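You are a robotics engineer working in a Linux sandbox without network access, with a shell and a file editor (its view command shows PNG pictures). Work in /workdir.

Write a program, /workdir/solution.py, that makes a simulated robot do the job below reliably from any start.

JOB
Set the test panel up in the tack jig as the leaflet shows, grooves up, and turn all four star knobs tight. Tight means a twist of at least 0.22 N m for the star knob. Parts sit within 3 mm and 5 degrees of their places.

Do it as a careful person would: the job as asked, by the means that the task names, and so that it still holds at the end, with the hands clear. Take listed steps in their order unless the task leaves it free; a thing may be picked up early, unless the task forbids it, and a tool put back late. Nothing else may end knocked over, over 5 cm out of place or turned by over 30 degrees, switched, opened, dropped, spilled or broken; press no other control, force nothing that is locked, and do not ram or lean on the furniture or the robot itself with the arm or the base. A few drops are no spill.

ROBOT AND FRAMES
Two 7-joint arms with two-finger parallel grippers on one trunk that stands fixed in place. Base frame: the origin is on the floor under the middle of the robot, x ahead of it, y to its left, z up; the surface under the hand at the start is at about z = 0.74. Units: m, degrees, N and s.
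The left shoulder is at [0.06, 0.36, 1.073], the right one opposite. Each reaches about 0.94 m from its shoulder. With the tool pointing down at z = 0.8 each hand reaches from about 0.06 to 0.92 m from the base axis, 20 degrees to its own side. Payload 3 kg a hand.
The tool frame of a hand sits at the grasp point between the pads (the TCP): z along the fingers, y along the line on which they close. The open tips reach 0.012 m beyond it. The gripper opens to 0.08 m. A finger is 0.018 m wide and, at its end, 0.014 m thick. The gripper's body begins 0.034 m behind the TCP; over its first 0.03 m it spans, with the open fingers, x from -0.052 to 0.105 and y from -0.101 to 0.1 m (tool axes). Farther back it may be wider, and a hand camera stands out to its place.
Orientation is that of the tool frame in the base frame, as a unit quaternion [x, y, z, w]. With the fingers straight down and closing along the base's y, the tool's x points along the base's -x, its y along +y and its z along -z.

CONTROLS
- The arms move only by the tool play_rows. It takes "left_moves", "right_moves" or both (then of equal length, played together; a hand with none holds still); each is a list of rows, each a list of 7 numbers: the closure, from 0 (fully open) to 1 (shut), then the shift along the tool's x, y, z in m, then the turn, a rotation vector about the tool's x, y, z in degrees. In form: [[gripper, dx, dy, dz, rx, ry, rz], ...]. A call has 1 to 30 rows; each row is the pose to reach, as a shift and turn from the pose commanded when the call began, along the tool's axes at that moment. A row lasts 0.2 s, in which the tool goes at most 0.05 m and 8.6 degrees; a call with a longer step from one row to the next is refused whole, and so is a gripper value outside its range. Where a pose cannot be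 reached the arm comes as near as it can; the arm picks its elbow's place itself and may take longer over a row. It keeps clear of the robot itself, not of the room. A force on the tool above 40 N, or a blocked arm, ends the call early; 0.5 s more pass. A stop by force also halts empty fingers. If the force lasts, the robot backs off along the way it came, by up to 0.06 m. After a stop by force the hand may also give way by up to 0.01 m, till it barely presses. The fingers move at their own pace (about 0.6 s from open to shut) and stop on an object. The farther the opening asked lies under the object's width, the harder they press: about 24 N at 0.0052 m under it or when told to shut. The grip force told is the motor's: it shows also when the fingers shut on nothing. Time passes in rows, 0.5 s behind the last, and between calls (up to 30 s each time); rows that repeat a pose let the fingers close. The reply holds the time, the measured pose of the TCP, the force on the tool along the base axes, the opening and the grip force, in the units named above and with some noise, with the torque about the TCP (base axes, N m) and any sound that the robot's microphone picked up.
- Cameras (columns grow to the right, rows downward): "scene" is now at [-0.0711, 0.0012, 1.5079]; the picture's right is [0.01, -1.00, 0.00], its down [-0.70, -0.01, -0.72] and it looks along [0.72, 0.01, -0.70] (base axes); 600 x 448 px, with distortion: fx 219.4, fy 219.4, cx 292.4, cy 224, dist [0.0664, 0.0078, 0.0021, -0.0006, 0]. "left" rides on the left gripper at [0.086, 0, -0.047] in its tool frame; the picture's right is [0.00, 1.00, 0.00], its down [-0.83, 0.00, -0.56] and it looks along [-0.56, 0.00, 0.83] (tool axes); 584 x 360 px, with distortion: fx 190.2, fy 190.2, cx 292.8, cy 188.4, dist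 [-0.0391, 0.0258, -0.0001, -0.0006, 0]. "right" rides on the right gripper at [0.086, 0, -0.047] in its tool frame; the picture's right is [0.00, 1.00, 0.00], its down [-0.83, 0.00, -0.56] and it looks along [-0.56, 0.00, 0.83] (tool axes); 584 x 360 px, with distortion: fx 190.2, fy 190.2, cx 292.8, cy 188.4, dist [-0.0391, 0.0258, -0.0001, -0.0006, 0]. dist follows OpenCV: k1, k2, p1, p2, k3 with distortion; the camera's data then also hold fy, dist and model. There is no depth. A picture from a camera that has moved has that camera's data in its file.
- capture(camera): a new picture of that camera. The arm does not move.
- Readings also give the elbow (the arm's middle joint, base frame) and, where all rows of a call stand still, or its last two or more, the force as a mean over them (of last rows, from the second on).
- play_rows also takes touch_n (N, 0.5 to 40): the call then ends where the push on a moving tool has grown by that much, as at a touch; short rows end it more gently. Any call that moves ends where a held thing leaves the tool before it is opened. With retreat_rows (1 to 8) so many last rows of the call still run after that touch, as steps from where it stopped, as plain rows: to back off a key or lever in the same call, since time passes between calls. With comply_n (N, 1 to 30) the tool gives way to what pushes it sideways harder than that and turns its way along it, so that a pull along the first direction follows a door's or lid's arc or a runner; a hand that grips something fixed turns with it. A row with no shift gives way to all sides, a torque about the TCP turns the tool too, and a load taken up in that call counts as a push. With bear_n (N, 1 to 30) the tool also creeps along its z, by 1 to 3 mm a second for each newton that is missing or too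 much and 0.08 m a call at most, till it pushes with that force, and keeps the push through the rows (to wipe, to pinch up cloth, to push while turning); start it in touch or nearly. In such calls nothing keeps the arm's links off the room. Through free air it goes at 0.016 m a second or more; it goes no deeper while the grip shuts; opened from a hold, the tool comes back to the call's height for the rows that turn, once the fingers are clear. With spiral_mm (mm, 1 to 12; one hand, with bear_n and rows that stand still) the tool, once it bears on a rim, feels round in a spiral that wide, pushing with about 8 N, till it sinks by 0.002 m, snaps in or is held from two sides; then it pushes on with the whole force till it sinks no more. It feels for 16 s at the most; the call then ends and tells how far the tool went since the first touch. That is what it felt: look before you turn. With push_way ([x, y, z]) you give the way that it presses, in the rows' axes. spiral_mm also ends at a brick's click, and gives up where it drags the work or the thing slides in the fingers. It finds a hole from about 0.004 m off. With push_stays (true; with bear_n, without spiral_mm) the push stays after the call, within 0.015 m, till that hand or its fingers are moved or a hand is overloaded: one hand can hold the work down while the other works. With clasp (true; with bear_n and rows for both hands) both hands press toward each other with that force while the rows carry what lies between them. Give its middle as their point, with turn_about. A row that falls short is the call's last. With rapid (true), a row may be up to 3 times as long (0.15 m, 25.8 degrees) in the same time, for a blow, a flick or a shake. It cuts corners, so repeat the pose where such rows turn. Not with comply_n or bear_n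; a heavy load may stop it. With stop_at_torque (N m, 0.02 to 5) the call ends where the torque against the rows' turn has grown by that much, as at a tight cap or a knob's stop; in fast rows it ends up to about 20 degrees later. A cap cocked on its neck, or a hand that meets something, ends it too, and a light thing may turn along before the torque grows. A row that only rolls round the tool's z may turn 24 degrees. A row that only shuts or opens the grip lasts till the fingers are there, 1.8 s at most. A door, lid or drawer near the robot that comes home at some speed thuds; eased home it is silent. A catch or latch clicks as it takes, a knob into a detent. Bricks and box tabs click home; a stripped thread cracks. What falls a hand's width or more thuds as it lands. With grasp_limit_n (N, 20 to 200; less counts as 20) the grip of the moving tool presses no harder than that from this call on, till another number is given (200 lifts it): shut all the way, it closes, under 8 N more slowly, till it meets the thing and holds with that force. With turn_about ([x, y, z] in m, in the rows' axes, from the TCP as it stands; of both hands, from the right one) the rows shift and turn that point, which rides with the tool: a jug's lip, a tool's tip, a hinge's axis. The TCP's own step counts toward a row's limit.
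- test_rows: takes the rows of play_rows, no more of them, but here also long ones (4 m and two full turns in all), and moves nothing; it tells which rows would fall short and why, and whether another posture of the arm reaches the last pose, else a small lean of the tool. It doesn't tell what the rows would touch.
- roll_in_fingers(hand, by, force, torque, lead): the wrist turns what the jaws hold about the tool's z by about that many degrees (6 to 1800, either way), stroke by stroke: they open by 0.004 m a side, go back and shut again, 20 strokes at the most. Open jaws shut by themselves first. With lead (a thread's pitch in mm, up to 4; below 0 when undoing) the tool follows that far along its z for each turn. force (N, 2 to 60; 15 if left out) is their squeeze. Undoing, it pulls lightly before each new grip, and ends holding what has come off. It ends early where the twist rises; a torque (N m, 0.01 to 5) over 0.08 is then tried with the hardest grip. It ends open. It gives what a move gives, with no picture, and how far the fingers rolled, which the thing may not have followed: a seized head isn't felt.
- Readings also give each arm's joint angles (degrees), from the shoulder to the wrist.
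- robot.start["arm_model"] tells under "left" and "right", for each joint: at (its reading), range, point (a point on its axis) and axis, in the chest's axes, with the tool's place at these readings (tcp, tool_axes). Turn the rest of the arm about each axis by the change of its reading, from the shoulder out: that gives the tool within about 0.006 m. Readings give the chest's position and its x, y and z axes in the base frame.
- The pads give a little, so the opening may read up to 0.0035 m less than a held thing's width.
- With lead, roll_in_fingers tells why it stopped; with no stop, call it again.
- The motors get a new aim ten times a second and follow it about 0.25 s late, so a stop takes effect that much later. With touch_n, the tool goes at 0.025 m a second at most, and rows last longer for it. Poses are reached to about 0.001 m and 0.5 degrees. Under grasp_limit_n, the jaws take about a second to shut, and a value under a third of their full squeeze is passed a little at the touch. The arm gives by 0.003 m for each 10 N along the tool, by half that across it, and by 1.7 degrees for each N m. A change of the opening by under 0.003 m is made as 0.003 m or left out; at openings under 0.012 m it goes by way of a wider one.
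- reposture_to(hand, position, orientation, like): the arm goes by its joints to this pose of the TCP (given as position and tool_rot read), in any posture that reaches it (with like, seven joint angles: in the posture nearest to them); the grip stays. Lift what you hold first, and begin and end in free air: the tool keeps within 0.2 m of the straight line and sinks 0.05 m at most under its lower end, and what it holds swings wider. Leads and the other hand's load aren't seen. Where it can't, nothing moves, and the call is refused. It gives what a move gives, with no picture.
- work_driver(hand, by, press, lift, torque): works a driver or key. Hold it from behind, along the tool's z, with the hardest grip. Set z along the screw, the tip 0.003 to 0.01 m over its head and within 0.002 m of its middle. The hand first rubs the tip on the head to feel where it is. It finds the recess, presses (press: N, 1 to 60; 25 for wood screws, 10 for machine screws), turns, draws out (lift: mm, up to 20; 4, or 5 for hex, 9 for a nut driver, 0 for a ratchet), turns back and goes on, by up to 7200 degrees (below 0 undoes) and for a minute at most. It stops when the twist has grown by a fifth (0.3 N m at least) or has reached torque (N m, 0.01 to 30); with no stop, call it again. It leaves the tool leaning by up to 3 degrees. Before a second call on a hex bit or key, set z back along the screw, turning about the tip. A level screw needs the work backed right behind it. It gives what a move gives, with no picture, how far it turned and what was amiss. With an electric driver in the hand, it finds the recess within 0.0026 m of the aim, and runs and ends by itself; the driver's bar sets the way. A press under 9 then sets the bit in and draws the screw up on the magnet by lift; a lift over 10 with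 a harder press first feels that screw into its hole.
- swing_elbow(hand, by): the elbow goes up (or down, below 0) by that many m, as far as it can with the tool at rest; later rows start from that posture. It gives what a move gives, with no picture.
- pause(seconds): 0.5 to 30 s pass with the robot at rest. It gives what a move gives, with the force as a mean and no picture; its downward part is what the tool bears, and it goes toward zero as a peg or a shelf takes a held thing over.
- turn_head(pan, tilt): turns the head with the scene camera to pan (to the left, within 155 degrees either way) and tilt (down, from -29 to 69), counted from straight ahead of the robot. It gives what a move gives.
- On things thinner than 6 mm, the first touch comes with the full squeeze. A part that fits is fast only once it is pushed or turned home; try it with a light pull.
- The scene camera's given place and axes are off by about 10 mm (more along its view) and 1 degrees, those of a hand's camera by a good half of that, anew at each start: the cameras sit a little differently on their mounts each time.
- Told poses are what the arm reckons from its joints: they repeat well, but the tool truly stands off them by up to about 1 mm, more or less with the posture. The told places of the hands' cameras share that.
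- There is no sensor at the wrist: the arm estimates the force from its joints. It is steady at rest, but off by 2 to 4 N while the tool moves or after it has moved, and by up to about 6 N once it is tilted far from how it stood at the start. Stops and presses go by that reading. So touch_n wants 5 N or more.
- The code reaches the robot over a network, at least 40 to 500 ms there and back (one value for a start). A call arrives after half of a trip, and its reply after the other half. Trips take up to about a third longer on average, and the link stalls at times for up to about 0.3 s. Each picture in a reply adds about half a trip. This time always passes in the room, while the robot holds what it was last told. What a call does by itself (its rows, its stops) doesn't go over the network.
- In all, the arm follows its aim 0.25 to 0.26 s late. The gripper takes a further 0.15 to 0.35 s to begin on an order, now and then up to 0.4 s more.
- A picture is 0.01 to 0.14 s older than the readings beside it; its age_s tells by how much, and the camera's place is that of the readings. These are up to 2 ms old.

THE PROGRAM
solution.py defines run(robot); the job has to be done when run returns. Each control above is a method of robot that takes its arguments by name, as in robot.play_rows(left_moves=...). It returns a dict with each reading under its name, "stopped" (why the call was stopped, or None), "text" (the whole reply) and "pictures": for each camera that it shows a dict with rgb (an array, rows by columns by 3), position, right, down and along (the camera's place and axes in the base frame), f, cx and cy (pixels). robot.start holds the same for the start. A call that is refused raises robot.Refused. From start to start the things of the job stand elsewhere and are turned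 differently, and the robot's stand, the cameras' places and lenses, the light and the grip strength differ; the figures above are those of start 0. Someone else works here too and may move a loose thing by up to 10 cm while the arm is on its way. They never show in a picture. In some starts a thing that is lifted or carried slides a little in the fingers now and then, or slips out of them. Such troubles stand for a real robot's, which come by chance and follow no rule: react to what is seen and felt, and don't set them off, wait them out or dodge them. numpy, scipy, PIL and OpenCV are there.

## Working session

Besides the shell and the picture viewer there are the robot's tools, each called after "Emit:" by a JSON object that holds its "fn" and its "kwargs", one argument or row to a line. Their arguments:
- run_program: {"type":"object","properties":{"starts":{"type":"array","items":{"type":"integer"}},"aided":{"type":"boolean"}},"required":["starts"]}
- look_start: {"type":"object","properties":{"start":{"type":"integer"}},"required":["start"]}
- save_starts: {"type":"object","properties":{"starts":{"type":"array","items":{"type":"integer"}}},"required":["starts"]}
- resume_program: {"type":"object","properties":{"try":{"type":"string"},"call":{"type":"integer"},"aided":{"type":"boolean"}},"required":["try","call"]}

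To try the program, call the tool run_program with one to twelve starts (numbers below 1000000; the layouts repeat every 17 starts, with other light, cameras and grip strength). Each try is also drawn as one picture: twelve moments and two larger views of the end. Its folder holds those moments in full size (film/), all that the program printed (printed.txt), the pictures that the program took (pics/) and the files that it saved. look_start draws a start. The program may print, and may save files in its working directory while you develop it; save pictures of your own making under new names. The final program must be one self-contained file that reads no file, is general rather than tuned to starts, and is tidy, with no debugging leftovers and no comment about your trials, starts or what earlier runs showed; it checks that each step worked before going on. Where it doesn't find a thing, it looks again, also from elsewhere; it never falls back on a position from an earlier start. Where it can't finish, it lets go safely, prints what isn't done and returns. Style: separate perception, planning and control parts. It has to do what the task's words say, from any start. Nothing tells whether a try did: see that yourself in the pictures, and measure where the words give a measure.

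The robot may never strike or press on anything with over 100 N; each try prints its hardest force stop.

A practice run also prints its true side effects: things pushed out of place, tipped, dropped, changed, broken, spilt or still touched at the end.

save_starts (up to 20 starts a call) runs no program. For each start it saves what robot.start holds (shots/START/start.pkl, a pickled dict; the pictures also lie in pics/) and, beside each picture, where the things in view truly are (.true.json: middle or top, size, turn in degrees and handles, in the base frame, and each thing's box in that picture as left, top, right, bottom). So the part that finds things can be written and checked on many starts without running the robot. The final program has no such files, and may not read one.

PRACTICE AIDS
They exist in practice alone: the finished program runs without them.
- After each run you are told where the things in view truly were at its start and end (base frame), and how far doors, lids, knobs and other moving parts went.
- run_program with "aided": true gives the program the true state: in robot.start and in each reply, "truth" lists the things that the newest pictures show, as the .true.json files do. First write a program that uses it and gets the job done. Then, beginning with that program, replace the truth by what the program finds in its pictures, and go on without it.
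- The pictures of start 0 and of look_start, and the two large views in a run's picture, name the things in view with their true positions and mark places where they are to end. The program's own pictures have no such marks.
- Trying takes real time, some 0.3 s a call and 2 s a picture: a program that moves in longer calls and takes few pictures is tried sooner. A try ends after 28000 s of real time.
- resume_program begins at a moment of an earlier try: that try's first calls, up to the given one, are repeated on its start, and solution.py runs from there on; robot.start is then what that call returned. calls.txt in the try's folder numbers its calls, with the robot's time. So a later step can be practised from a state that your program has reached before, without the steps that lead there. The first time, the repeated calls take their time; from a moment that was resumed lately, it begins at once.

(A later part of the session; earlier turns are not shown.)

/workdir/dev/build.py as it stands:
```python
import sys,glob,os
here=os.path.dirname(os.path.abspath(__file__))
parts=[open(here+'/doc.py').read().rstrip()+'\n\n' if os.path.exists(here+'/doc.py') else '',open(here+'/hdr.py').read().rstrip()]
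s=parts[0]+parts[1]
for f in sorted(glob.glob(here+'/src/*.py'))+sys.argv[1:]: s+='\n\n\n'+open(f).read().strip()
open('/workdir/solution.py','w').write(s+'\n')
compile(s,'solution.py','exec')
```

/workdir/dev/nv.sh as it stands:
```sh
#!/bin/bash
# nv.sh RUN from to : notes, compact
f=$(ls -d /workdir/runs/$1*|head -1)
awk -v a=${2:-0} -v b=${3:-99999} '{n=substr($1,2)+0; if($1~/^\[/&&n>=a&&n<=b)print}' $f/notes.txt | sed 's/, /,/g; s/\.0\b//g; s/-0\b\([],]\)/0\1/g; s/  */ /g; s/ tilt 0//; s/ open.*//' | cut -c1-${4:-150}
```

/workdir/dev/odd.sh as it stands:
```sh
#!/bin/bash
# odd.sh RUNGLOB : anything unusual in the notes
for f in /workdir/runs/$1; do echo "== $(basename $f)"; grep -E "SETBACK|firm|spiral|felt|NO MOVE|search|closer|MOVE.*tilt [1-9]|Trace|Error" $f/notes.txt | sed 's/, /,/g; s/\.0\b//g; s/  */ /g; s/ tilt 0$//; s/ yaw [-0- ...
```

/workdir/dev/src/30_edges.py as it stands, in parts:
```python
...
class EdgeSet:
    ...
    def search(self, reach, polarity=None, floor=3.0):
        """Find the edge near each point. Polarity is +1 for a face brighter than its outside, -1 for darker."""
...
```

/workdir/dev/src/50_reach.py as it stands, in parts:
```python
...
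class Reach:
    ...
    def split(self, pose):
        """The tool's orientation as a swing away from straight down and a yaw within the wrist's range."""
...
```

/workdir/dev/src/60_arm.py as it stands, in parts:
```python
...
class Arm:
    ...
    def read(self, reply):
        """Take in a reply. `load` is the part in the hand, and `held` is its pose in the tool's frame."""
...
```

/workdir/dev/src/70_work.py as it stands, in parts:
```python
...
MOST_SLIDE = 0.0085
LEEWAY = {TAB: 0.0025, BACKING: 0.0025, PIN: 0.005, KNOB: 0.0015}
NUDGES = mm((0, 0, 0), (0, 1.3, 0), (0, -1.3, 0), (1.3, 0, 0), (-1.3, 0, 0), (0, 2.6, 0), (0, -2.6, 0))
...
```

Emit:
{"fn": "run_program", "kwargs": {
  "starts": [72,73,74,75,76,77,78,79,80,81,82,83],
  "aided": true
}}

```text
start 72: the program ran to its end; ended at 2092 s after 660 calls; force stops 0; side effects: none; picture: runs/038_start72/film.png
truly, at the start (base frame, m): stop pin middle [0.746, -0.221, 0.77], turned -79.0 degrees; stop pin middle [0.756, -0.272, 0.77], turned -79.0 degrees; stop pin middle [0.766, -0.323, 0.77], turned -79.0 degrees; stop pin middle [0.776, -0.374, 0.77], turned -79.0 degrees; backing bar middle [0.588, 0.227, 0.747], turned -81.0 degrees; sill plank middle [0.91, 0.359, 0.759], turned -65.0 degrees; clamp bar middle [0.833, -0.274, 0.746], turned -87.0 degrees; backing bar middle [0.639, 0.363, 0.747], turned -91.0 degrees; sill plank middle [0.702, 0.331, 0.759], turned 99.0 degrees; clamp bar middle [0.884, -0.275, 0.746], turned -89.0 degrees; middle plank middle [0.789, 0.38, 0.751], turned -87.0 degrees; run-off tab middle [0.577, -0.099, 0.758], turned -124.0 degrees; run-off tab middle [0.569, -0.157, 0.758], turned -99.0 degrees; run-off tab middle [0.578, -0.222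, 0.758], turned -78.0 degrees; run-off tab middle [0.583, -0.33, 0.758], turned -68.0 degrees; star knob middle [0.69, -0.138, 0.753], turned -16.0 degrees
truly, at the end (base frame, m): stop pin middle [0.839, 0.1, 0.768], turned -94.0 degrees; stop pin middle [0.67, 0.0, 0.768], turned 50.0 degrees; stop pin middle [0.839, 0.0, 0.768], turned 48.0 degrees; stop pin middle [0.67, 0.1, 0.768], turned 53.0 degrees; sill plank middle [0.802, 0.051, 0.794], turned -90.0 degrees; clamp bar middle [0.816, 0.05, 0.819], turned -90.0 degrees; sill plank middle [0.707, 0.049, 0.794], turned 90.0 degrees; clamp bar middle [0.693, 0.049, 0.819], turned -90.0 degrees; middle plank middle [0.754, 0.049, 0.786], turned -90.0 degrees; run-off tab middle [0.733, 0.146, 0.778], turned -90.0 degrees; run-off tab middle [0.733, -0.046, 0.779], turned -90.0 degrees; run-off tab middle [0.777, 0.146, 0.778], turned -90.0 degrees; run-off tab middle [0.777, -0.046, 0.778], turned 90.0 degrees; star knob middle [0.816, 0.15, 0.838], turned 167.0 degrees; star knob middle [0.694, 0.15, 0.838], turned -62.0 degrees; star knob middle [0.816, -0.05, 0.838], turned 0.0 degrees
Setback: the near backing bar doesn't sit right
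The panel is set up and all four knobs are tight.

start 73: the program ran to its end; ended at 2243 s after 694 calls; force stops 0; side effects: none; picture: runs/038_start73/film.png
truly, at the start (base frame, m): stop pin middle [0.763, -0.164, 0.77], turned -97.0 degrees; stop pin middle [0.756, -0.216, 0.77], turned -97.0 degrees; stop pin middle [0.75, -0.267, 0.77], turned -97.0 degrees; stop pin middle [0.743, -0.319, 0.77], turned -97.0 degrees; backing bar middle [0.574, 0.374, 0.747], turned -80.0 degrees; sill plank middle [0.883, 0.335, 0.759], turned -81.0 degrees; clamp bar middle [0.841, -0.236, 0.746], turned -87.0 degrees; backing bar middle [0.64, 0.369, 0.747], turned -96.0 degrees; sill plank middle [0.703, 0.34, 0.759], turned 91.0 degrees; clamp bar middle [0.913, -0.196, 0.746], turned -101.0 degrees; middle plank middle [0.783, 0.291, 0.751], turned -97.0 degrees; run-off tab middle [0.614, -0.168, 0.758], turned -74.0 degrees; run-off tab middle [0.62, -0.233, 0.758], turned -101.0 degrees; run-off tab middle [0.622, -0.285, 0.758], turned -101.0 degrees; run-off tab middle [0.692, -0.424, 0.758], turned -60.0 degrees; star knob middle [0.595, -0.108, 0.753], turned 19.0 degrees
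truly, at the end (base frame, m): stop pin middle [0.84, 0.1, 0.768], turned -126.0 degrees; stop pin middle [0.839, 0.0, 0.768], turned 16.0 degrees; stop pin middle [0.67, 0.1, 0.768], turned 32.0 degrees; stop pin middle [0.67, 0.0, 0.768], turned 28.0 degrees; sill plank middle [0.802, 0.051, 0.794], turned -90.0 degrees; clamp bar middle [0.816, 0.051, 0.819], turned 90.0 degrees; sill plank middle [0.707, 0.049, 0.794], turned 90.0 degrees; clamp bar middle [0.693, 0.05, 0.819], turned 90.0 degrees; middle plank middle [0.755, 0.049, 0.786], turned 90.0 degrees; run-off tab middle [0.777, 0.146, 0.778], turned 90.0 degrees; run-off tab middle [0.733, 0.146, 0.778], turned 90.0 degrees; run-off tab middle [0.733, -0.046, 0.778], turned -90.0 degrees; run-off tab middle [0.777, -0.046, 0.778], turned 90.0 degrees; star knob middle [0.816, 0.15, 0.838], turned -16.0 degrees; star knob middle [0.816, -0.05, 0.838], turned -60.0 degrees; star knob middle [0.694, -0.05, 0.838], turned 0.0 degrees
Setback: the grip missed the run-off tab
Setback: the star knob slipped out of the fingers
The panel is set up and all four knobs are tight.

start 74: the program ran to its end; ended at 2157 s after 662 calls; force stops 0; side effects: none; picture: runs/038_start74/film.png
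truly, at the start (base frame, m): stop pin middle [0.73, -0.201, 0.77], turned -89.0 degrees; stop pin middle [0.731, -0.253, 0.77], turned -89.0 degrees; stop pin middle [0.732, -0.305, 0.77], turned -89.0 degrees; stop pin middle [0.732, -0.357, 0.77], turned -89.0 degrees; backing bar middle [0.578, 0.357, 0.747], turned -99.0 degrees; sill plank middle [0.894, 0.337, 0.759], turned -87.0 degrees; clamp bar middle [0.813, -0.282, 0.746], turned -86.0 degrees; backing bar middle [0.643, 0.375, 0.747], turned -95.0 degrees; sill plank middle [0.7, 0.336, 0.759], turned 89.0 degrees; clamp bar middle [0.917, -0.218, 0.746], turned -76.0 degrees; middle plank middle [0.801, 0.37, 0.751], turned -105.0 degrees; run-off tab middle [0.575, -0.058, 0.758], turned -93.0 degrees; run-off tab middle [0.736, -0.144, 0.758], turned -86.0 degrees; run-off tab middle [0.591, -0.203, 0.758], turned -97.0 degrees; run-off tab middle [0.578, -0.382, 0.758], turned -103.0 degrees; star knob middle [0.593, -0.114, 0.753], turned -5.0 degrees
truly, at the end (base frame, m): stop pin middle [0.839, 0.1, 0.768], turned -124.0 degrees; stop pin middle [0.67, 0.1, 0.768], turned 38.0 degrees; stop pin middle [0.67, 0.0, 0.768], turned 55.0 degrees; stop pin middle [0.839, 0.0, 0.768], turned 34.0 degrees; sill plank middle [0.802, 0.051, 0.794], turned -90.0 degrees; clamp bar middle [0.816, 0.05, 0.819], turned -90.0 degrees; sill plank middle [0.706, 0.05, 0.794], turned 90.0 degrees; clamp bar middle [0.693, 0.051, 0.819], turned -90.0 degrees; middle plank middle [0.754, 0.05, 0.786], turned -90.0 degrees; run-off tab middle [0.733, 0.146, 0.778], turned -90.0 degrees; run-off tab middle [0.733, -0.046, 0.778], turned -90.0 degrees; run-off tab middle [0.777, 0.146, 0.778], turned -90.0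 degrees; run-off tab middle [0.777, -0.046, 0.778], turned 90.0 degrees; star knob middle [0.816, 0.15, 0.838], turned -20.0 degrees; star knob middle [0.816, -0.05, 0.838], turned -60.0 degrees; star knob middle [0.694, 0.15, 0.838], turned -65.0 degrees
Setback: the grip missed the star knob
The panel is set up and all four knobs are tight.

start 75: the program ran to its end; ended at 1945 s after 645 calls; force stops 0; side effects: none; picture: runs/038_start75/film.png
truly, at the start (base frame, m): stop pin middle [0.743, -0.161, 0.77], turned -85.0 degrees; stop pin middle [0.748, -0.213, 0.77], turned -85.0 degrees; stop pin middle [0.753, -0.265, 0.77], turned -85.0 degrees; stop pin middle [0.758, -0.317, 0.77], turned -85.0 degrees; backing bar middle [0.586, 0.31, 0.747], turned -96.0 degrees; sill plank middle [0.921, 0.27, 0.759], turned -86.0 degrees; clamp bar middle [0.829, -0.267, 0.746], turned -91.0 degrees; backing bar middle [0.642, 0.316, 0.747], turned -95.0 degrees; sill plank middle [0.711, 0.339, 0.759], turned 86.0 degrees; clamp bar middle [0.89, -0.145, 0.746], turned -95.0 degrees; middle plank middle [0.806, 0.362, 0.751], turned -99.0 degrees; run-off tab middle [0.576, -0.145, 0.758], turned -114.0 degrees; run-off tab middle [0.624, -0.218, 0.758], turned -95.0 degrees; run-off tab middle [0.577, -0.278, 0.758], turned -55.0 degrees; run-off tab middle [0.583, -0.375, 0.758], turned -87.0 degrees; star knob middle [0.594, -0.047, 0.753], turned -28.0 degrees
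truly, at the end (base frame, m): stop pin middle [0.839, 0.1, 0.768], turned -45.0 degrees; stop pin middle [0.67, 0.0, 0.768], turned 42.0 degrees; stop pin middle [0.839, 0.0, 0.768], turned 34.0 degrees; stop pin middle [0.671, 0.1, 0.768], turned 38.0 degrees; sill plank middle [0.802, 0.051, 0.794], turned -90.0 degrees; clamp bar middle [0.816, 0.05, 0.819], turned 90.0 degrees; sill plank middle [0.707, 0.049, 0.794], turned 90.0 degrees; clamp bar middle [0.693, 0.05, 0.819], turned 90.0 degrees; middle plank middle [0.755, 0.049, 0.786], turned -90.0 degrees; run-off tab middle [0.777, 0.146, 0.778], turned 90.0 degrees; run-off tab middle [0.733, 0.146, 0.778], turned 90.0 degrees; run-off tab middle [0.777, -0.046, 0.778], turned 90.0 degrees; run-off tab middle [0.733, -0.046, 0.778], turned -90.0 degrees; star knob middle [0.816, 0.15, 0.838], turned -140.0 degrees; star knob middle [0.694, 0.15, 0.838], turned -86.0 degrees; star knob middle [0.694, -0.05, 0.838], turned 1.0 degrees
The panel is set up and all four knobs are tight.

start 76: the program ran to its end; ended at 2190 s after 676 calls; force stops 0; side effects: none; picture: runs/038_start76/film.png
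truly, at the start (base frame, m): stop pin middle [0.76, -0.2, 0.77], turned -94.0 degrees; stop pin middle [0.756, -0.252, 0.77], turned -94.0 degrees; stop pin middle [0.753, -0.304, 0.77], turned -94.0 degrees; stop pin middle [0.75, -0.356, 0.77], turned -94.0 degrees; backing bar middle [0.56, 0.3, 0.747], turned -92.0 degrees; sill plank middle [0.925, 0.267, 0.759], turned -90.0 degrees; clamp bar middle [0.817, -0.24, 0.746], turned -90.0 degrees; backing bar middle [0.617, 0.292, 0.747], turned -86.0 degrees; sill plank middle [0.687, 0.365, 0.759], turned 84.0 degrees; clamp bar middle [0.915, -0.234, 0.746], turned -81.0 degrees; middle plank middle [0.815, 0.376, 0.751], turned -99.0 degrees; run-off tab middle [0.59, -0.038, 0.758], turned -92.0 degrees; run-off tab middle [0.585, -0.24, 0.758], turned -58.0 degrees; run-off tab middle [0.61, -0.294, 0.758], turned -91.0 degrees; run-off tab middle [0.616, -0.41, 0.758], turned -80.0 degrees; star knob middle [0.64, -0.153, 0.753], turned 15.0 degrees
truly, at the end (base frame, m): stop pin middle [0.839, 0.1, 0.768], turned -112.0 degrees; stop pin middle [0.839, 0.0, 0.768], turned 14.0 degrees; stop pin middle [0.67, 0.0, 0.768], turned 34.0 degrees; stop pin middle [0.67, 0.1, 0.768], turned 38.0 degrees; sill plank middle [0.802, 0.051, 0.794], turned -90.0 degrees; clamp bar middle [0.816, 0.05, 0.819], turned -90.0 degrees; sill plank middle [0.706, 0.05, 0.794], turned 90.0 degrees; clamp bar middle [0.693, 0.05, 0.819], turned -90.0 degrees; middle plank middle [0.755, 0.051, 0.786], turned -90.0 degrees; run-off tab middle [0.777, 0.146, 0.779], turned 90.0 degrees; run-off tab middle [0.733, 0.146, 0.778], turned -90.0 degrees; run-off tab middle [0.733, -0.046, 0.778], turned -90.0 degrees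; run-off tab middle [0.777, -0.046, 0.778], turned 90.0 degrees; star knob middle [0.816, 0.15, 0.838], turned 45.0 degrees; star knob middle [0.694, -0.05, 0.838], turned -1.0 degrees; star knob middle [0.694, 0.15, 0.838], turned -76.0 degrees
Setback: the grip missed the run-off tab
Setback: the star knob has slid down in the fingers
The panel is set up and all four knobs are tight.

start 77: the program ran to its end; ended at 2021 s after 628 calls; force stops 0; side effects: none; picture: runs/038_start77/film.png
truly, at the start (base frame, m): stop pin middle [0.739, -0.194, 0.77], turned -81.0 degrees; stop pin middle [0.747, -0.245, 0.77], turned -81.0 degrees; stop pin middle [0.754, -0.297, 0.77], turned -81.0 degrees; stop pin middle [0.762, -0.348, 0.77], turned -81.0 degrees; backing bar middle [0.557, 0.351, 0.747], turned -89.0 degrees; sill plank middle [0.898, 0.295, 0.759], turned -104.0 degrees; clamp bar middle [0.835, -0.262, 0.746], turned -90.0 degrees; backing bar middle [0.612, 0.297, 0.747], turned -91.0 degrees; sill plank middle [0.702, 0.368, 0.759], turned 97.0 degrees; clamp bar middle [0.912, -0.148, 0.746], turned -100.0 degrees; middle plank middle [0.794, 0.308, 0.751], turned -89.0 degrees; run-off tab middle [0.617, -0.15, 0.758], turned -93.0 degrees; run-off tab middle [0.567, -0.173, 0.758], turned -72.0 degrees; run-off tab middle [0.574, -0.286, 0.758], turned -62.0 degrees; run-off tab middle [0.607, -0.4, 0.758], turned -68.0 degrees; star knob middle [0.678, -0.166, 0.753], turned 6.0 degrees
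truly, at the end (base frame, m): stop pin middle [0.839, 0.1, 0.768], turned -113.0 degrees; stop pin middle [0.67, 0.0, 0.768], turned 51.0 degrees; stop pin middle [0.67, 0.1, 0.768], turned 36.0 degrees; stop pin middle [0.839, 0.0, 0.768], turned 34.0 degrees; sill plank middle [0.801, 0.05, 0.794], turned -91.0 degrees; clamp bar middle [0.817, 0.05, 0.819], turned -90.0 degrees; sill plank middle [0.707, 0.051, 0.794], turned 90.0 degrees; clamp bar middle [0.693, 0.05, 0.819], turned -90.0 degrees; middle plank middle [0.754, 0.05, 0.786], turned -90.0 degrees; run-off tab middle [0.733, 0.146, 0.778], turned 90.0 degrees; run-off tab middle [0.777, 0.146, 0.778], turned -91.0 degrees; run-off tab middle [0.733, -0.046, 0.778], turned -90.0 degrees; run-off tab middle [0.777, -0.046, 0.778], turned 90.0 degrees; star knob middle [0.816, 0.15, 0.838], turned -76.0 degrees; star knob middle [0.694, 0.15, 0.838], turned -77.0 degrees; star knob middle [0.694, -0.05, 0.838], turned 0.0 degrees
Setback: the stop pin slipped out of the fingers
The panel is set up and all four knobs are tight.

start 78: the program ran to its end; ended at 2323 s after 649 calls; force stops 0; side effects: none; picture: runs/038_start78/film.png
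truly, at the start (base frame, m): stop pin middle [0.771, -0.146, 0.77], turned -94.0 degrees; stop pin middle [0.767, -0.197, 0.77], turned -94.0 degrees; stop pin middle [0.763, -0.249, 0.77], turned -94.0 degrees; stop pin middle [0.759, -0.301, 0.77], turned -94.0 degrees; backing bar middle [0.58, 0.323, 0.747], turned -100.0 degrees; sill plank middle [0.898, 0.308, 0.759], turned -84.0 degrees; clamp bar middle [0.821, -0.275, 0.746], turned -90.0 degrees; backing bar middle [0.646, 0.388, 0.747], turned -93.0 degrees; sill plank middle [0.712, 0.319, 0.759], turned 86.0 degrees; clamp bar middle [0.91, -0.193, 0.746], turned -86.0 degrees; middle plank middle [0.801, 0.306, 0.751], turned -80.0 degrees; run-off tab middle [0.583, -0.062, 0.758], turned -121.0 degrees; run-off tab middle [0.621, -0.225, 0.758], turned -78.0 degrees; run-off tab middle [0.595, -0.28, 0.758], turned -93.0 degrees; run-off tab middle [0.616, -0.365, 0.758], turned -55.0 degrees; star knob middle [0.657, -0.155, 0.753], turned -29.0 degrees
truly, at the end (base frame, m): stop pin middle [0.84, 0.1, 0.768], turned -124.0 degrees; stop pin middle [0.671, 0.0, 0.768], turned 17.0 degrees; stop pin middle [0.671, 0.1, 0.768], turned 29.0 degrees; stop pin middle [0.84, 0.0, 0.768], turned 28.0 degrees; sill plank middle [0.802, 0.051, 0.794], turned -90.0 degrees; clamp bar middle [0.817, 0.05, 0.819], turned -90.0 degrees; sill plank middle [0.707, 0.05, 0.794], turned 90.0 degrees; clamp bar middle [0.693, 0.05, 0.819], turned -90.0 degrees; middle plank middle [0.755, 0.05, 0.786], turned -90.0 degrees; run-off tab middle [0.777, 0.146, 0.778], turned 90.0 degrees; run-off tab middle [0.733, 0.146, 0.778], turned 90.0 degrees; run-off tab middle [0.733, -0.046, 0.778], turned 91.0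 degrees; run-off tab middle [0.777, -0.046, 0.778], turned 90.0 degrees; star knob middle [0.816, 0.15, 0.838], turned -74.0 degrees; star knob middle [0.693, 0.15, 0.838], turned -74.0 degrees; star knob middle [0.816, -0.05, 0.838], turned 0.0 degrees
Setback: the grip missed the run-off tab
The panel is set up and all four knobs are tight.

start 79: the program ran to its end; ended at 2077 s after 698 calls; force stops 0; side effects: none; picture: runs/038_start79/film.png
truly, at the start (base frame, m): stop pin middle [0.775, -0.152, 0.77], turned -104.0 degrees; stop pin middle [0.763, -0.202, 0.77], turned -104.0 degrees; stop pin middle [0.75, -0.253, 0.77], turned -104.0 degrees; stop pin middle [0.738, -0.303, 0.77], turned -104.0 degrees; backing bar middle [0.56, 0.29, 0.747], turned -92.0 degrees; sill plank middle [0.902, 0.379, 0.759], turned -109.0 degrees; clamp bar middle [0.839, -0.238, 0.746], turned -92.0 degrees; backing bar middle [0.608, 0.382, 0.747], turned -96.0 degrees; sill plank middle [0.69, 0.371, 0.759], turned 89.0 degrees; clamp bar middle [0.91, -0.214, 0.746], turned -93.0 degrees; middle plank middle [0.779, 0.324, 0.751], turned -82.0 degrees; run-off tab middle [0.573, -0.167, 0.758], turned -73.0 degrees; run-off tab middle [0.587, -0.221, 0.758], turned -81.0 degrees; run-off tab middle [0.588, -0.31, 0.758], turned -75.0 degrees; run-off tab middle [0.637, -0.414, 0.758], turned -104.0 degrees; star knob middle [0.637, -0.16, 0.753], turned -16.0 degrees
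truly, at the end (base frame, m): stop pin middle [0.839, 0.1, 0.768], turned -143.0 degrees; stop pin middle [0.671, 0.0, 0.768], turned 23.0 degrees; stop pin middle [0.67, 0.1, 0.768], turned 20.0 degrees; stop pin middle [0.839, 0.0, 0.768], turned 11.0 degrees; sill plank middle [0.802, 0.05, 0.794], turned -91.0 degrees; clamp bar middle [0.817, 0.05, 0.819], turned 90.0 degrees; sill plank middle [0.708, 0.049, 0.794], turned 89.0 degrees; clamp bar middle [0.693, 0.05, 0.819], turned 90.0 degrees; middle plank middle [0.755, 0.05, 0.786], turned -91.0 degrees; run-off tab middle [0.777, 0.145, 0.778], turned -90.0 degrees; run-off tab middle [0.733, 0.145, 0.778], turned 90.0 degrees; run-off tab middle [0.777, -0.046, 0.778], turned 90.0 degrees; run-off tab middle [0.733, -0.046, 0.778], turned -90.0 degrees; star knob middle [0.694, 0.15, 0.838], turned -78.0 degrees; star knob middle [0.816, 0.15, 0.838], turned -22.0 degrees; star knob middle [0.694, -0.05, 0.838], turned 0.0 degrees
The panel is set up and all four knobs are tight.

start 80: the program ran to its end; ended at 2373 s after 751 calls; force stops 0; side effects: none; picture: runs/038_start80/film.png
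truly, at the start (base frame, m): stop pin middle [0.78, -0.159, 0.77], turned -91.0 degrees; stop pin middle [0.778, -0.211, 0.77], turned -91.0 degrees; stop pin middle [0.777, -0.263, 0.77], turned -91.0 degrees; stop pin middle [0.776, -0.315, 0.77], turned -91.0 degrees; backing bar middle [0.574, 0.252, 0.747], turned -94.0 degrees; sill plank middle [0.897, 0.347, 0.759], turned -91.0 degrees; clamp bar middle [0.843, -0.241, 0.746], turned -90.0 degrees; backing bar middle [0.64, 0.348, 0.747], turned -91.0 degrees; sill plank middle [0.714, 0.289, 0.759], turned 95.0 degrees; clamp bar middle [0.91, -0.205, 0.746], turned -83.0 degrees; middle plank middle [0.81, 0.316, 0.751], turned -82.0 degrees; run-off tab middle [0.578, -0.062, 0.758], turned -72.0 degrees; run-off tab middle [0.583, -0.165, 0.758], turned -112.0 degrees; run-off tab middle [0.598, -0.248, 0.758], turned -88.0 degrees; run-off tab middle [0.623, -0.355, 0.758], turned -79.0 degrees; star knob middle [0.681, -0.135, 0.753], turned 21.0 degrees
truly, at the end (base frame, m): stop pin middle [0.839, 0.1, 0.768], turned -130.0 degrees; stop pin middle [0.671, 0.0, 0.768], turned 36.0 degrees; stop pin middle [0.671, 0.1, 0.768], turned 34.0 degrees; stop pin middle [0.839, 0.0, 0.768], turned 15.0 degrees; sill plank middle [0.802, 0.049, 0.794], turned -90.0 degrees; clamp bar middle [0.817, 0.049, 0.819], turned -90.0 degrees; sill plank middle [0.707, 0.049, 0.794], turned 90.0 degrees; clamp bar middle [0.694, 0.049, 0.819], turned -90.0 degrees; middle plank middle [0.754, 0.049, 0.786], turned -90.0 degrees; run-off tab middle [0.777, -0.046, 0.778], turned 90.0 degrees; run-off tab middle [0.777, 0.146, 0.778], turned 90.0 degrees; run-off tab middle [0.733, 0.145, 0.778], turned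 90.0 degrees; run-off tab middle [0.733, -0.046, 0.778], turned -90.0 degrees; star knob middle [0.816, 0.15, 0.838], turned -26.0 degrees; star knob middle [0.694, 0.15, 0.838], turned -61.0 degrees; star knob middle [0.816, -0.05, 0.838], turned -61.0 degrees
Setback: the run-off tab slipped out of the fingers
Setback: the far left stop pin doesn't sit right
The panel is set up and all four knobs are tight.

start 81: the program ran to its end; ended at 2244 s after 717 calls; force stops 0; side effects: none; picture: runs/038_start81/film.png
truly, at the start (base frame, m): stop pin middle [0.762, -0.15, 0.77], turned -84.0 degrees; stop pin middle [0.768, -0.202, 0.77], turned -84.0 degrees; stop pin middle [0.774, -0.254, 0.77], turned -84.0 degrees; stop pin middle [0.779, -0.305, 0.77], turned -84.0 degrees; backing bar middle [0.576, 0.34, 0.747], turned -80.0 degrees; sill plank middle [0.91, 0.35, 0.759], turned -76.0 degrees; clamp bar middle [0.839, -0.258, 0.746], turned -90.0 degrees; backing bar middle [0.632, 0.362, 0.747], turned -83.0 degrees; sill plank middle [0.714, 0.371, 0.759], turned 92.0 degrees; clamp bar middle [0.91, -0.289, 0.746], turned -98.0 degrees; middle plank middle [0.802, 0.318, 0.751], turned -87.0 degrees; run-off tab middle [0.594, -0.106, 0.758], turned -115.0 degrees; run-off tab middle [0.589, -0.21, 0.758], turned -66.0 degrees; run-off tab middle [0.563, -0.307, 0.758], turned -81.0 degrees; run-off tab middle [0.62, -0.413, 0.758], turned -63.0 degrees; star knob middle [0.607, -0.037, 0.753], turned 2.0 degrees
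truly, at the end (base frame, m): stop pin middle [0.839, 0.1, 0.768], turned -79.0 degrees; stop pin middle [0.671, 0.1, 0.768], turned 36.0 degrees; stop pin middle [0.839, 0.0, 0.768], turned 24.0 degrees; stop pin middle [0.671, 0.0, 0.768], turned 40.0 degrees; sill plank middle [0.802, 0.049, 0.794], turned -90.0 degrees; clamp bar middle [0.816, 0.049, 0.819], turned 90.0 degrees; sill plank middle [0.708, 0.049, 0.794], turned 90.0 degrees; clamp bar middle [0.693, 0.049, 0.819], turned -90.0 degrees; middle plank middle [0.755, 0.049, 0.786], turned -90.0 degrees; run-off tab middle [0.777, 0.146, 0.778], turned 90.0 degrees; run-off tab middle [0.733, 0.145, 0.778], turned 90.0 degrees; run-off tab middle [0.733, -0.046, 0.778], turned -90.0 degrees; run-off tab middle [0.777, -0.046, 0.779], turned 90.0 degrees; star knob middle [0.816, 0.15, 0.838], turned -141.0 degrees; star knob middle [0.694, 0.15, 0.838], turned -87.0 degrees; star knob middle [0.694, -0.05, 0.838], turned 0.0 degrees
Setback: the run-off tab slipped out of the fingers
Setback: the stop pin slipped out of the fingers
Setback: the clamp bar slipped out of the fingers
The panel is set up and all four knobs are tight.

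start 82: the program ran to its end; ended at 2165 s after 615 calls; force stops 0; side effects: none; picture: runs/038_start82/film.png
truly, at the start (base frame, m): stop pin middle [0.777, -0.182, 0.77], turned -94.0 degrees; stop pin middle [0.774, -0.233, 0.77], turned -94.0 degrees; stop pin middle [0.771, -0.285, 0.77], turned -94.0 degrees; stop pin middle [0.767, -0.337, 0.77], turned -94.0 degrees; backing bar middle [0.562, 0.25, 0.747], turned -91.0 degrees; sill plank middle [0.877, 0.336, 0.759], turned -103.0 degrees; clamp bar middle [0.838, -0.254, 0.746], turned -87.0 degrees; backing bar middle [0.638, 0.323, 0.747], turned -98.0 degrees; sill plank middle [0.702, 0.322, 0.759], turned 90.0 degrees; clamp bar middle [0.928, -0.217, 0.746], turned -81.0 degrees; middle plank middle [0.779, 0.346, 0.751], turned -92.0 degrees; run-off tab middle [0.614, -0.168, 0.758], turned -98.0 degrees; run-off tab middle [0.594, -0.241, 0.758], turned -93.0 degrees; run-off tab middle [0.615, -0.301, 0.758], turned -92.0 degrees; run-off tab middle [0.575, -0.373, 0.758], turned -89.0 degrees; star knob middle [0.592, -0.036, 0.753], turned -6.0 degrees
truly, at the end (base frame, m): stop pin middle [0.839, 0.1, 0.768], turned -115.0 degrees; stop pin middle [0.67, 0.1, 0.768], turned 31.0 degrees; stop pin middle [0.67, 0.0, 0.768], turned 30.0 degrees; stop pin middle [0.84, 0.0, 0.768], turned 31.0 degrees; sill plank middle [0.802, 0.05, 0.794], turned -90.0 degrees; clamp bar middle [0.816, 0.05, 0.819], turned 90.0 degrees; sill plank middle [0.707, 0.049, 0.794], turned 90.0 degrees; clamp bar middle [0.693, 0.05, 0.819], turned -90.0 degrees; middle plank middle [0.755, 0.049, 0.786], turned -90.0 degrees; run-off tab middle [0.777, 0.146, 0.778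], turned -90.0 degrees; run-off tab middle [0.733, 0.145, 0.778], turned 90.0 degrees; run-off tab middle [0.733, -0.046, 0.779], turned -90.0 degrees; run-off tab middle [0.777, -0.046, 0.778], turned 90.0 degrees; star knob middle [0.816, 0.15, 0.838], turned -132.0 degrees; star knob middle [0.816, -0.05, 0.838], turned -60.0 degrees; star knob middle [0.694, -0.05, 0.838], turned 0.0 degrees
The panel is set up and all four knobs are tight.

start 83: the program ran to its end; ended at 1967 s after 619 calls; force stops 0; side effects: none; picture: runs/038_start83/film.png
truly, at the start (base frame, m): stop pin middle [0.761, -0.138, 0.77], turned -97.0 degrees; stop pin middle [0.755, -0.19, 0.77], turned -97.0 degrees; stop pin middle [0.749, -0.241, 0.77], turned -97.0 degrees; stop pin middle [0.743, -0.293, 0.77], turned -97.0 degrees; backing bar middle [0.576, 0.225, 0.747], turned -88.0 degrees; sill plank middle [0.914, 0.375, 0.759], turned -111.0 degrees; clamp bar middle [0.833, -0.249, 0.746], turned -90.0 degrees; backing bar middle [0.636, 0.304, 0.747], turned -96.0 degrees; sill plank middle [0.697, 0.334, 0.759], turned 90.0 degrees; clamp bar middle [0.9, -0.287, 0.746], turned -79.0 degrees; middle plank middle [0.792, 0.352, 0.751], turned -77.0 degrees; run-off tab middle [0.606, -0.06, 0.758], turned -77.0 degrees; run-off tab middle [0.577, -0.184, 0.758], turned -89.0 degrees; run-off tab middle [0.607, -0.265, 0.758], turned -94.0 degrees; run-off tab middle [0.588, -0.334, 0.758], turned -113.0 degrees; star knob middle [0.584, -0.128, 0.753], turned -17.0 degrees
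truly, at the end (base frame, m): stop pin middle [0.839, 0.1, 0.768], turned -80.0 degrees; stop pin middle [0.839, 0.0, 0.768], turned 11.0 degrees; stop pin middle [0.671, 0.0, 0.768], turned 31.0 degrees; stop pin middle [0.671, 0.1, 0.768], turned 28.0 degrees; sill plank middle [0.802, 0.05, 0.794], turned -90.0 degrees; clamp bar middle [0.816, 0.05, 0.819], turned -90.0 degrees; sill plank middle [0.707, 0.049, 0.794], turned 90.0 degrees; clamp bar middle [0.694, 0.05, 0.819], turned -90.0 degrees; middle plank middle [0.755, 0.049, 0.786], turned -90.0 degrees; run-off tab middle [0.777, 0.146, 0.778], turned 90.0 degrees; run-off tab middle [0.733, 0.146, 0.778], turned 91.0 degrees; run-off tab middle [0.777, -0.046, 0.778], turned 90.0 degrees; run-off tab middle [0.733, -0.046, 0.779], turned -90.0 degrees; star knob middle [0.816, 0.15, 0.838], turned -76.0 degrees; star knob middle [0.694, 0.15, 0.838], turned -75.0 degrees; star knob middle [0.694, -0.05, 0.838], turned 1.0 degrees
Setback: the grip missed the backing bar
The panel is set up and all four knobs are tight.
```

```bash
cd /workdir/dev; ./odd.sh '038_start72' 130 | head -14; ./odd.sh '038_start76' 130 | grep -A6 -B3 "slid down"; ./odd.sh '038_start80' 130 | grep -A8 -B4 "sit right"; cat > t_bk.py <<'EOF'
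import glob,re,numpy as np,collections
for f in sorted(glob.glob('/workdir/runs/03[078]*/notes.txt')):
    run=f.split('/')[-2]; L=open(f).read().split('\n'); cur=None; out=[]
    for i,l in enumerate(L):
        m=re.search(r'FIT the (.*?) (left|right) [\d.]+ \[',l)
        if m:
            cur=m.group(1)
            if 'backing' in cur: out.append('| '+cur[:4]+' '+m.group(2)[0])
        m=re.match(r'\[(\d+)\]\s+(lower|firm|spiral) (\[.*?\]) ',l)
        if m and cur and 'backing' in cur: out.append(m.group(2)[0]+str(eval(m.group(3))[2]))
        if cur and 'backing' in cur and 'SETBACK' in l and 'sit' in l: out.append('XXX')
    print(run[4:],*out)
EOF
python t_bk.py
```

```text
== 038_start72
[78] firm [0.2,-0.7,1.9] [ 0.2 1.4 10.1]
[79] spiral [1.1,-0.7,1.9] [ 1.2 -0.7 -0.1] : it sank and bears again,or is
[90] SETBACK the near backing bar doesn't sit right
[98] search backing bar [727.3,49.4,766.9] at [727.8,47,769.8] 2 0.43 true [1.2,1,0.2] tilt 2
[109] firm [0.7,0.8,2.1] [-2.5 4.5 9.3]
[110] spiral [0.3,1.4,-0.2] [ 2.5 -0.9 -1.9] : it sank and bears again,or is
[132] firm [-0.3,-0.2,3] [-2.7 -0.2 2.1]
[133] spiral [-1.9,0.8,-0.7] [-0.3 0. 0.6] : it sank and bears again,or is
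[191] firm [1.3,0.4,9.5] [0.4 1.4 1.3]
[210] firm [0.1,0.7,10.5] [ 0. 0.8 -2.7]
[346] firm [0.2,-0.2,0.2] [ 2. -1.6 -0.8]
[338] spiral [-1.8,-0.7,11.3] [ 1.7 -1.3 -1.9] : it sank and bears again,or is
[343] firm [0.4,0.2,22.1] [ 1.3 -0.4 0. ]
[344] spiral [-1.5,-3,-0.9] [ 0.1 -0.5 -0.9] : it sank and bears again,or is
[396] SETBACK the star knob has slid down in the fingers
[404] search star knob [689.7,263.8,752.2] at [689.6,264.7,752.2] 0 0.41 true [0.4,-0.7,0.8]
[134] firm [0.1,-0.4,4.4] [-0.5 0.7 -0.9]
[135] spiral [-3,1,-0.5] [ 4.3 0.7 -0.1] : it sank and bears again,or is
[210] firm [0.3,-0.4,1.7] [2.5 2.5 7.8]
[281] firm [0.3,0.4,4.1] [1.3 1.8 6.6]
[292] SETBACK the far left stop pin doesn't sit right
[300] search stop pin [839.8,99.8,769.3] at [839.4,99.8,785.3] 0 0.22 true [0.6,0.2,-0.3] tilt 4
[312] firm [0.7,-0.1,7.6] [ 0.9 0.8 -0.2]
[317] firm [0.5,-0.1,7.4] [-0.3 1.9 10.6]
[322] firm [-0.2,1.2,7.6] [1.7 0.4 0.1]
[327] firm [-0,-0.2,7.5] [ 1.6 -0.1 -2.7]
[416] firm [0.5,0.6,2.4] [-2.4 1.2 5.1]
[417] spiral [1,0.4,2] [ 0.6 2.1 -4.5] : it sank and bears again,or is
[450] firm [0.6,0.1,5.7] [-0.3 -0.8 -2.1]
start47 | far  l l-0.4 | near l l-0.3
start48 | far  l l0.2 | near l l2.9 f3.6 s-1.3
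start49 | far  l l-0.1 | near l l0.1
start50 | far  l l-0.6 | near l l1.2
start51 | far  l l0.1 | near l l0.0
start52 | far  l l-0.4 | near l l-0.7
start62 | far  l l3.8 f3.6 s-0.9 | near l l-1.1
start63 | far  l l-0.2 | near l l-0.7
start64 | far  l l3.1 f-0.4 | near l l-0.3
start65 | far  l l3.0 f-0.2 | near l l-0.3
start66 | far  l l-1.4 | near l l3.5 f2.9 s-1.2
start67 | far  l l0.2 | near l l4.0 f3.3 s0.2
start68 | far  l l1.4 f1.2 s-1.0 | near l l-0.4
start69 | far  l l-1.2 | near l l1.1
start70 | far  l l2.1 f2.1 s0.0 | near l l-0.0
start71 | far  l l-0.9 | near l l2.6 f1.7 s-1.4 XXX | near r l6.0 f6.0 s2.1
start72 | far  l l-0.6 | near l l2.3 f1.9 s1.9 XXX | near l l2.5 f2.1 s-0.2
start73 | far  l l-0.5 | near l l4.4 f1.1
start74 | far  l l-0.1 | near l l4.2 f-0.4
start75 | far  l l0.3 | near l l1.9 f1.9 s-0.2
start76 | far  l l-1.3 | near l l0.9
start77 | far  l l-0.4 | near l l-0.3
start78 | far  l l0.3 | near l l0.5
start79 | far  l l0.3 | near l l5.2 f-0.2
start80 | far  l l2.1 f1.2 s-0.8 | near l l3.6 f3.4 s-1.0
start81 | far  l l1.1 | near l l-0.0
start82 | far  l l-0.7 | near l l3.2 f-0.5
start83 | far  l | far  l l0.7 | near l l1.0
```

```bash
cd /workdir/dev; ./nv.sh 038_start80 270 340 140; cat > t_bk2.py <<'EOF'
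import glob,re,numpy as np,collections
R=collections.defaultdict(list)
for f in sorted(glob.glob('/workdir/runs/03[078]*/notes.txt')):
    run=f.split('/')[-2]; L=open(f).read().split('\n'); cur=None
    tr={}
    for l in open(f.replace('notes','trace')):
        m=re.match(r'\[(\d+)\] t=.* p=(\[.*?\]) F=(\[.*?\])',l)
        if m: tr[int(m.group(1))]=np.array(eval(m.group(2)))
    for i,l in enumerate(L):
        m=re.search(r'FIT the (.*?) (left|right) [\d.]+ \[',l)
        if m: cur=m.group(1); side=m.group(2); first=True
        m=re.match(r'\[(\d+)\]\s+lower (\[.*?\]) ',l)
        if m and cur and first:
            first=False; dev=np.array(eval(m.group(2)))
            h=re.search(r'true (\[.*?\]) yaw (\S+)',L[i-1])
            if not h: continue
            hh=np.array(eval(h.group(1)))
            if np.abs(hh).max()>6: hh=hh*np.nan
            sp=None
            for x in L[i+1:i+3]:
                mm=re.match(r'\[(\d+)\]\s+spiral (\[.*?\]) ',x)
                if mm and eval(mm.group(2))[2]<1.2: sp=eval(mm.group(2))[:2]
            R[cur,side].append((dev,hh,float(h.group(2)),sp))
np.set_printoptions(precision=1,suppress=True,linewidth=160)
for k,v in R.items():
    if len(v)<8: continue
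    sp=np.array([x[3] for x in v if x[3]]).reshape(-1,2); H=np.array([x[1] for x in v])
    print(f'{k[0][:20]:20} {k[1][0]} n{len(v)} spirals {len(sp)}',sp.mean(0) if len(sp) else '',sp.std(0) if len(sp) else '','dev',np.mean([x[0][:2] for x in v],0),'held',np.nanmean(H,0),np.nanstd(H,0))
EOF
python t_bk2.py 2>/dev/null
```

```text
[270] sight 0.44 [0.8,0.3,0] [0,0,0] true [-0.6,1.2,-0.3] yaw -3.1
[278] slide -0.5
[278] held [0,0,0] [0,0,0] true [0.2,0.9,-0.1] yaw -3.1 tilt 1
[280] lower [0,0.4,4.1] [ 2.4 0.7 -0.6]
[281] firm [0.3,0.4,4.1] [1.3 1.8 6.6]
[291] sits the far left stop pin 4 0.15 [-2.9,1.5,0] [0,0,0] true [0.5,0,15.5] yaw -3 tilt 4
[292] SETBACK the far left stop pin doesn't sit right
[300] search stop pin [839.8,99.8,769.3] at [839.4,99.8,785.3] 0 0.22 true [0.6,0.2,-0.3] yaw -6.4 tilt 4
[300] sits the far left run-off tab 4 0.66 [0.2,-0.1,0] [0,0,0] true [0,0,-0.5] yaw 0
[300] sits the near left run-off tab 4 0.73 [0.1,-0.9,0] [0,0,0.7] true [0,-1,-0.5] yaw 0
[300] sits the far right run-off tab 4 0.63 [-0.1,-1.2,0] [0,0,0.3] true [0,0,-0.5] yaw 0
[300] sits the middle plank 4 0.74 [0.7,-1.5,0] [0,0,0.2] true [0,-1,0] yaw 0
[300] sits the far sill plank 4 0.64 [0.5,-1,0] [0,0,0.3] true [0.5,-1,0] yaw 0
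[300] FIT the far left stop pin left 8.5 [-2,0,58.8] lean 14 t=756
[302] sight 0.58 [1.4,0.4,0] [0,0,-0.2] true [1.9,0.7,-0.3] yaw -6.2 tilt 4
[309] slide -1
[309] held [0,0,0] [0,0,0] true [1.2,1.4,-0.4] yaw -6.2 tilt 4
[311] lower [0.4,0,7.7] [ 0.5 -0.2 -1.9]
[312] firm [0.7,-0.1,7.6] [ 0.9 0.8 -0.2]
[314] slide -1.5
[314] held [0,0,0] [0,0,0] true [0.8,1.5,-0.1] yaw -6.3 tilt 3
[316] lower [0.1,-0.4,7.4] [ 0.9 0.9 -0.5]
[317] firm [0.5,-0.1,7.4] [-0.3 1.9 10.6]
[319] slide -1
[319] held [0,0,0] [0,0,0] true [0.5,1.9,0.2] yaw -5.8 tilt 4
[321] lower [-0.1,0.7,7.7] [ 3.1 1.3 -1.7]
[322] firm [-0.2,1.2,7.6] [1.7 0.4 0.1]
[324] slide -2
[324] held [0,0,0] [0,0,0] true [0.7,1.6,0] yaw -6.2 tilt 4
[326] lower [-1,-0.2,7.2] [ 1.1 0.4 -1.7]
[327] firm [0,-0.2,7.5] [ 1.6 -0.1 -2.7]
[329] slide -2
[329] held [0,0,0] [0,0,0] true [-0.4,0.8,-0.3] yaw -6.3 tilt 1
[331] lower [-0.9,0.3,-2.9] [ 3.3 0.8 -1.1]
[334] sits the far left stop pin 1 0.41 [-0.1,-0.4,0] [0,0,0.2] true [-0.5,0,-1.5] yaw -4
far backing bar      l n28 spirals 4 [-0.6  0.6] [0.6 0.4] dev [0.3 0.1] held [ 0.2 -0.1  0.3] [0.7 0.6 0.7]
near backing bar     l n29 spirals 7 [-0.6  1.2] [0.6 0.5] dev [ 0.3 -0. ] held [-0.2  0.3  0.3] [0.7 0.8 0.7]
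far left run-off tab l n29 spirals 4 [-1.9  0.6] [1.9 0.3] dev [ 0.2 -0. ] held [0.5 0.3 0.5] [1.1 0.9 0.5]
near left run-off ta l n28 spirals 3 [-2.1  0.4] [2.4 0.5] dev [ 0.2 -0. ] held [-0.3 -0.   0.3] [0.9 0.5 0.8]
far right run-off ta r n28 spirals 0   dev [0.2 0.1] held [-0.2  0.   0.3] [0.6 0.6 0.5]
near right run-off t r n28 spirals 2 [-1.4 -0.2] [0.1 0.2] dev [0.2 0.1] held [ 0.1 -0.   0.2] [0.7 0.6 0.7]
middle plank         l n28 spirals 0   dev [0.1 0. ] held [-0.1  0.1  0.3] [0.7 0.7 0.5]
near sill plank      l n28 spirals 0   dev [ 0.3 -0. ] held [-0.1  0.1  0.3] [0.6 0.7 0.6]
far sill plank       l n28 spirals 0   dev [ 0.3 -0.1] held [0.3 0.3 0.3] [0.7 0.8 0.7]
far left stop pin    l n29 spirals 0   dev [0. 0.] held [0.3 0.4 0.3] [1.3 1.  0.6]
near left stop pin   r n28 spirals 0   dev [0.3 0.1] held [0.  0.1 0.3] [0.7 0.6 0.7]
far right stop pin   r n28 spirals 0   dev [-0.1  0.1] held [-0.3  0.1  0.3] [0.7 0.7 0.7]
near right stop pin  r n28 spirals 0   dev [0.3 0.1] held [-0.2  0.1  0.3] [0.8 0.6 0.6]
far clamp bar        l n28 spirals 11 [0.1 0.5] [0.7 1.1] dev [ 0.2 -0.1] held [0.2 0.1 0.4] [0.7 0.8 0.6]
near clamp bar       r n28 spirals 5 [-0.3 -0.3] [0.3 1.1] dev [0.3 0. ] held [0.1 0.1 0.5] [0.5 0.6 0.6]
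far left star knob   l n29 spirals 0   dev [ 0.4 -0.7] held [-0.3  1.   0.2] [1.  1.  0.6]
near left star knob  r n22 spirals 0   dev [0.1 0.6] held [nan nan nan] [nan nan nan]
far right star knob  r n27 spirals 0   dev [0.4 0. ] held [nan nan nan] [nan nan nan]
near right star knob r n27 spirals 0   dev [0.1 0.5] held [nan nan nan] [nan nan nan]
```

```bash
cd /workdir/dev; cat > t_pin.py <<'EOF'
import glob,re,numpy as np,collections
E=collections.Counter()
for f in sorted(glob.glob('/workdir/runs/0[23][0-9]*/notes.txt')):
    run=f.split('/')[-2]; L=open(f).read().split('\n'); cur=None
    if int(run[:3])<22: continue
    tr={}
    for l in open(f.replace('notes','trace')):
        m=re.match(r'\[(\d+)\] t=.* p=(\[.*?\]) F=(\[.*?\])',l)
        if m: tr[int(m.group(1))]=np.array(eval(m.group(2)))
    seq=[]
    for i,l in enumerate(L):
        m=re.search(r'FIT the (.*?) (left|right) [\d.]+ (\[.*?\]) lean (\S+)',l)
        if m or 'MOVE' in l:
            if seq and (len([s for s in seq if s[0]!='X'])>1 or any(s[0]=='X' or float(s[1:])>1.5 for s in seq)): print(run,cur[:10],'lean',lean,'early',early,*seq)
            seq=[]; cur=None
        if m: cur=m.group(1); side=m.group(2); gz=eval(m.group(3))[2]; lean=m.group(4)
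        m=re.match(r'\[(\d+)\]\s+(lower|firm|spiral) (\[.*?\]) ',l)
        if m and cur and 'pin' in cur:
            z=eval(m.group(3))[2]; n=int(m.group(1))
            if not seq:
                early=round(tr[n][2]-z-gz-744) if n in tr else -1; E[cur[:10],lean,early]+=1
            seq.append(m.group(2)[0]+str(z))
        if cur and 'pin' in cur and 'SETBACK' in l and seq: seq.append('X')
print(sorted(E.items()))
EOF
python t_pin.py 2>&1 | cut -c1-1500
```

```text
022_start30 near left  lean 8 early -2 l14.7 f-1.6
022_start39 near right lean 8 early 0 l13.5 f-2.9
022_start40 far left s lean 14 early 10 l2.1 f-0.2
024_start44 far right  lean 24 early 10 l4.1 f-1.1
030_start49 near left  lean 8 early 0 l13.8 f-2.2
030_start49 near right lean 8 early 0 l14.1 f-2.3
031_start53 far left s lean 14 early 11 l2.1 f-0.8
031_start53 far right  lean 24 early 20 l-1.3 X
032_start55 far left s lean 14 early 10 l4.5 f4.5
035_start58 far right  lean 24 early 11 l5.7 f-2.6
035_start61 far left s lean 14 early 12 l3.2 f-2.3
037_start65 far left s lean 14 early 11 l2.4 f-1.1
037_start66 far left s lean 24 early 11 l1.6 f-1.9
037_start71 far left s lean 14 early 11 l2.9 f2.9
038_start80 far left s lean 14 early 11 l4.1 f4.1 X
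038_start80 far left s lean 14 early 8 l7.7 f7.6 l7.4 f7.4 l7.7 f7.6 l7.2 f7.5 l-2.9
038_start81 far left s lean 14 early 11 l4.5 f-2.4
[(('far left s', '14', 8), 1), (('far left s', '14', 9), 2), (('far left s', '14', 10), 9), (('far left s', '14', 11), 17), (('far left s', '14', 12), 5), (('far left s', '14', 13), 1), (('far left s', '24', 10), 4), (('far left s', '24', 11), 7), (('far right ', '24', 9), 5), (('far right ', '24', 10), 20), (('far right ', '24', 11), 15), (('far right ', '24', 12), 4), (('far right ', '24', 13), 1), (('far right ', '24', 20), 1), (('near left ', '8', -2), 3), (('near left ', '8', -1), 19), (('near left ', '8', 0), 17), (('near left ', '8', 1), 6), (('near left ', '8', 4), 1), (('near right', '8', -2), 11), (('near right', '8', -1), 12), (('near right', '8', 0), 15), (('near right', '8', 1), 2), (('near right', '8', 2), 2)]
```

```bash
cd /workdir/dev; sed -i 's/LEEWAY = {TAB: 0.0025, BACKING: 0.0025, PIN: 0.005, KNOB: 0.0015}/LEEWAY = {TAB: 0.0025, BACKING: 0.0025, KNOB: 0.0015}/' src/70_work.py; grep -n "LEEWAY" src/*.py; cat x_stress.py; python build.py x_dev.py; cp -r src old/src_039
```

```text
src/70_work.py:9:LEEWAY = {TAB: 0.0025, BACKING: 0.0025, KNOB: 0.0015}
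src/70_work.py:169:            if short < LEEWAY.get(slot.kind, 0.003):
# ---- dev only: let go of the load at random to exercise the recovery
RNG=[None]; FUSE=[None]; CHANCE=0.25
_call=Arm.call; _take=Handler.take
def take(self,arm,move):
    if RNG[0] is None: RNG[0]=np.random.default_rng(int(abs(arm.robot.start['left_position'][1])*1e4)+SEED)
    _take(self,arm,move)
    FUSE[0]=int(RNG[0].integers(2,24)) if RNG[0].random()<CHANCE*(1 if move.take.part.tilt<3 else 0.3) else None
def call(self,control,**k):
    key=self.side+'_moves'
    if control=='play_rows' and self.load and FUSE[0] is not None and len(k)==1:
        rows=k[key]
        if FUSE[0]<len(rows):
            n=FUSE[0]; FUSE[0]=None; loose=1-(self.opening+0.007)/0.08
            rows=rows[:n]+[[loose,*r[1:]] for r in rows[n:n+2]]
            self.robot.play_rows(**{key:rows+rows[-1:]})
            rep=dict(self.robot.play_rows(**{key:[[1,0,0,0,0,0,0]]*2}))
            note('  DROP',self.load.kind.name,M(rep[self.side+'_position']),rep[self.side+'_opening'])
            self.read(rep); self.aim=self.pose; rep['stopped']='regripped'; self.stopped='regripped'; return rep
        FUSE[0]-=len(rows)
    return _call(self,control,**k)
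Arm.call=call; Handler.take=take
SEED=2
def no_tighten(self,bench,handler): self.tight={s for s in bench.slots if s.kind is KNOB}
Job.tighten_knobs=no_tighten
```

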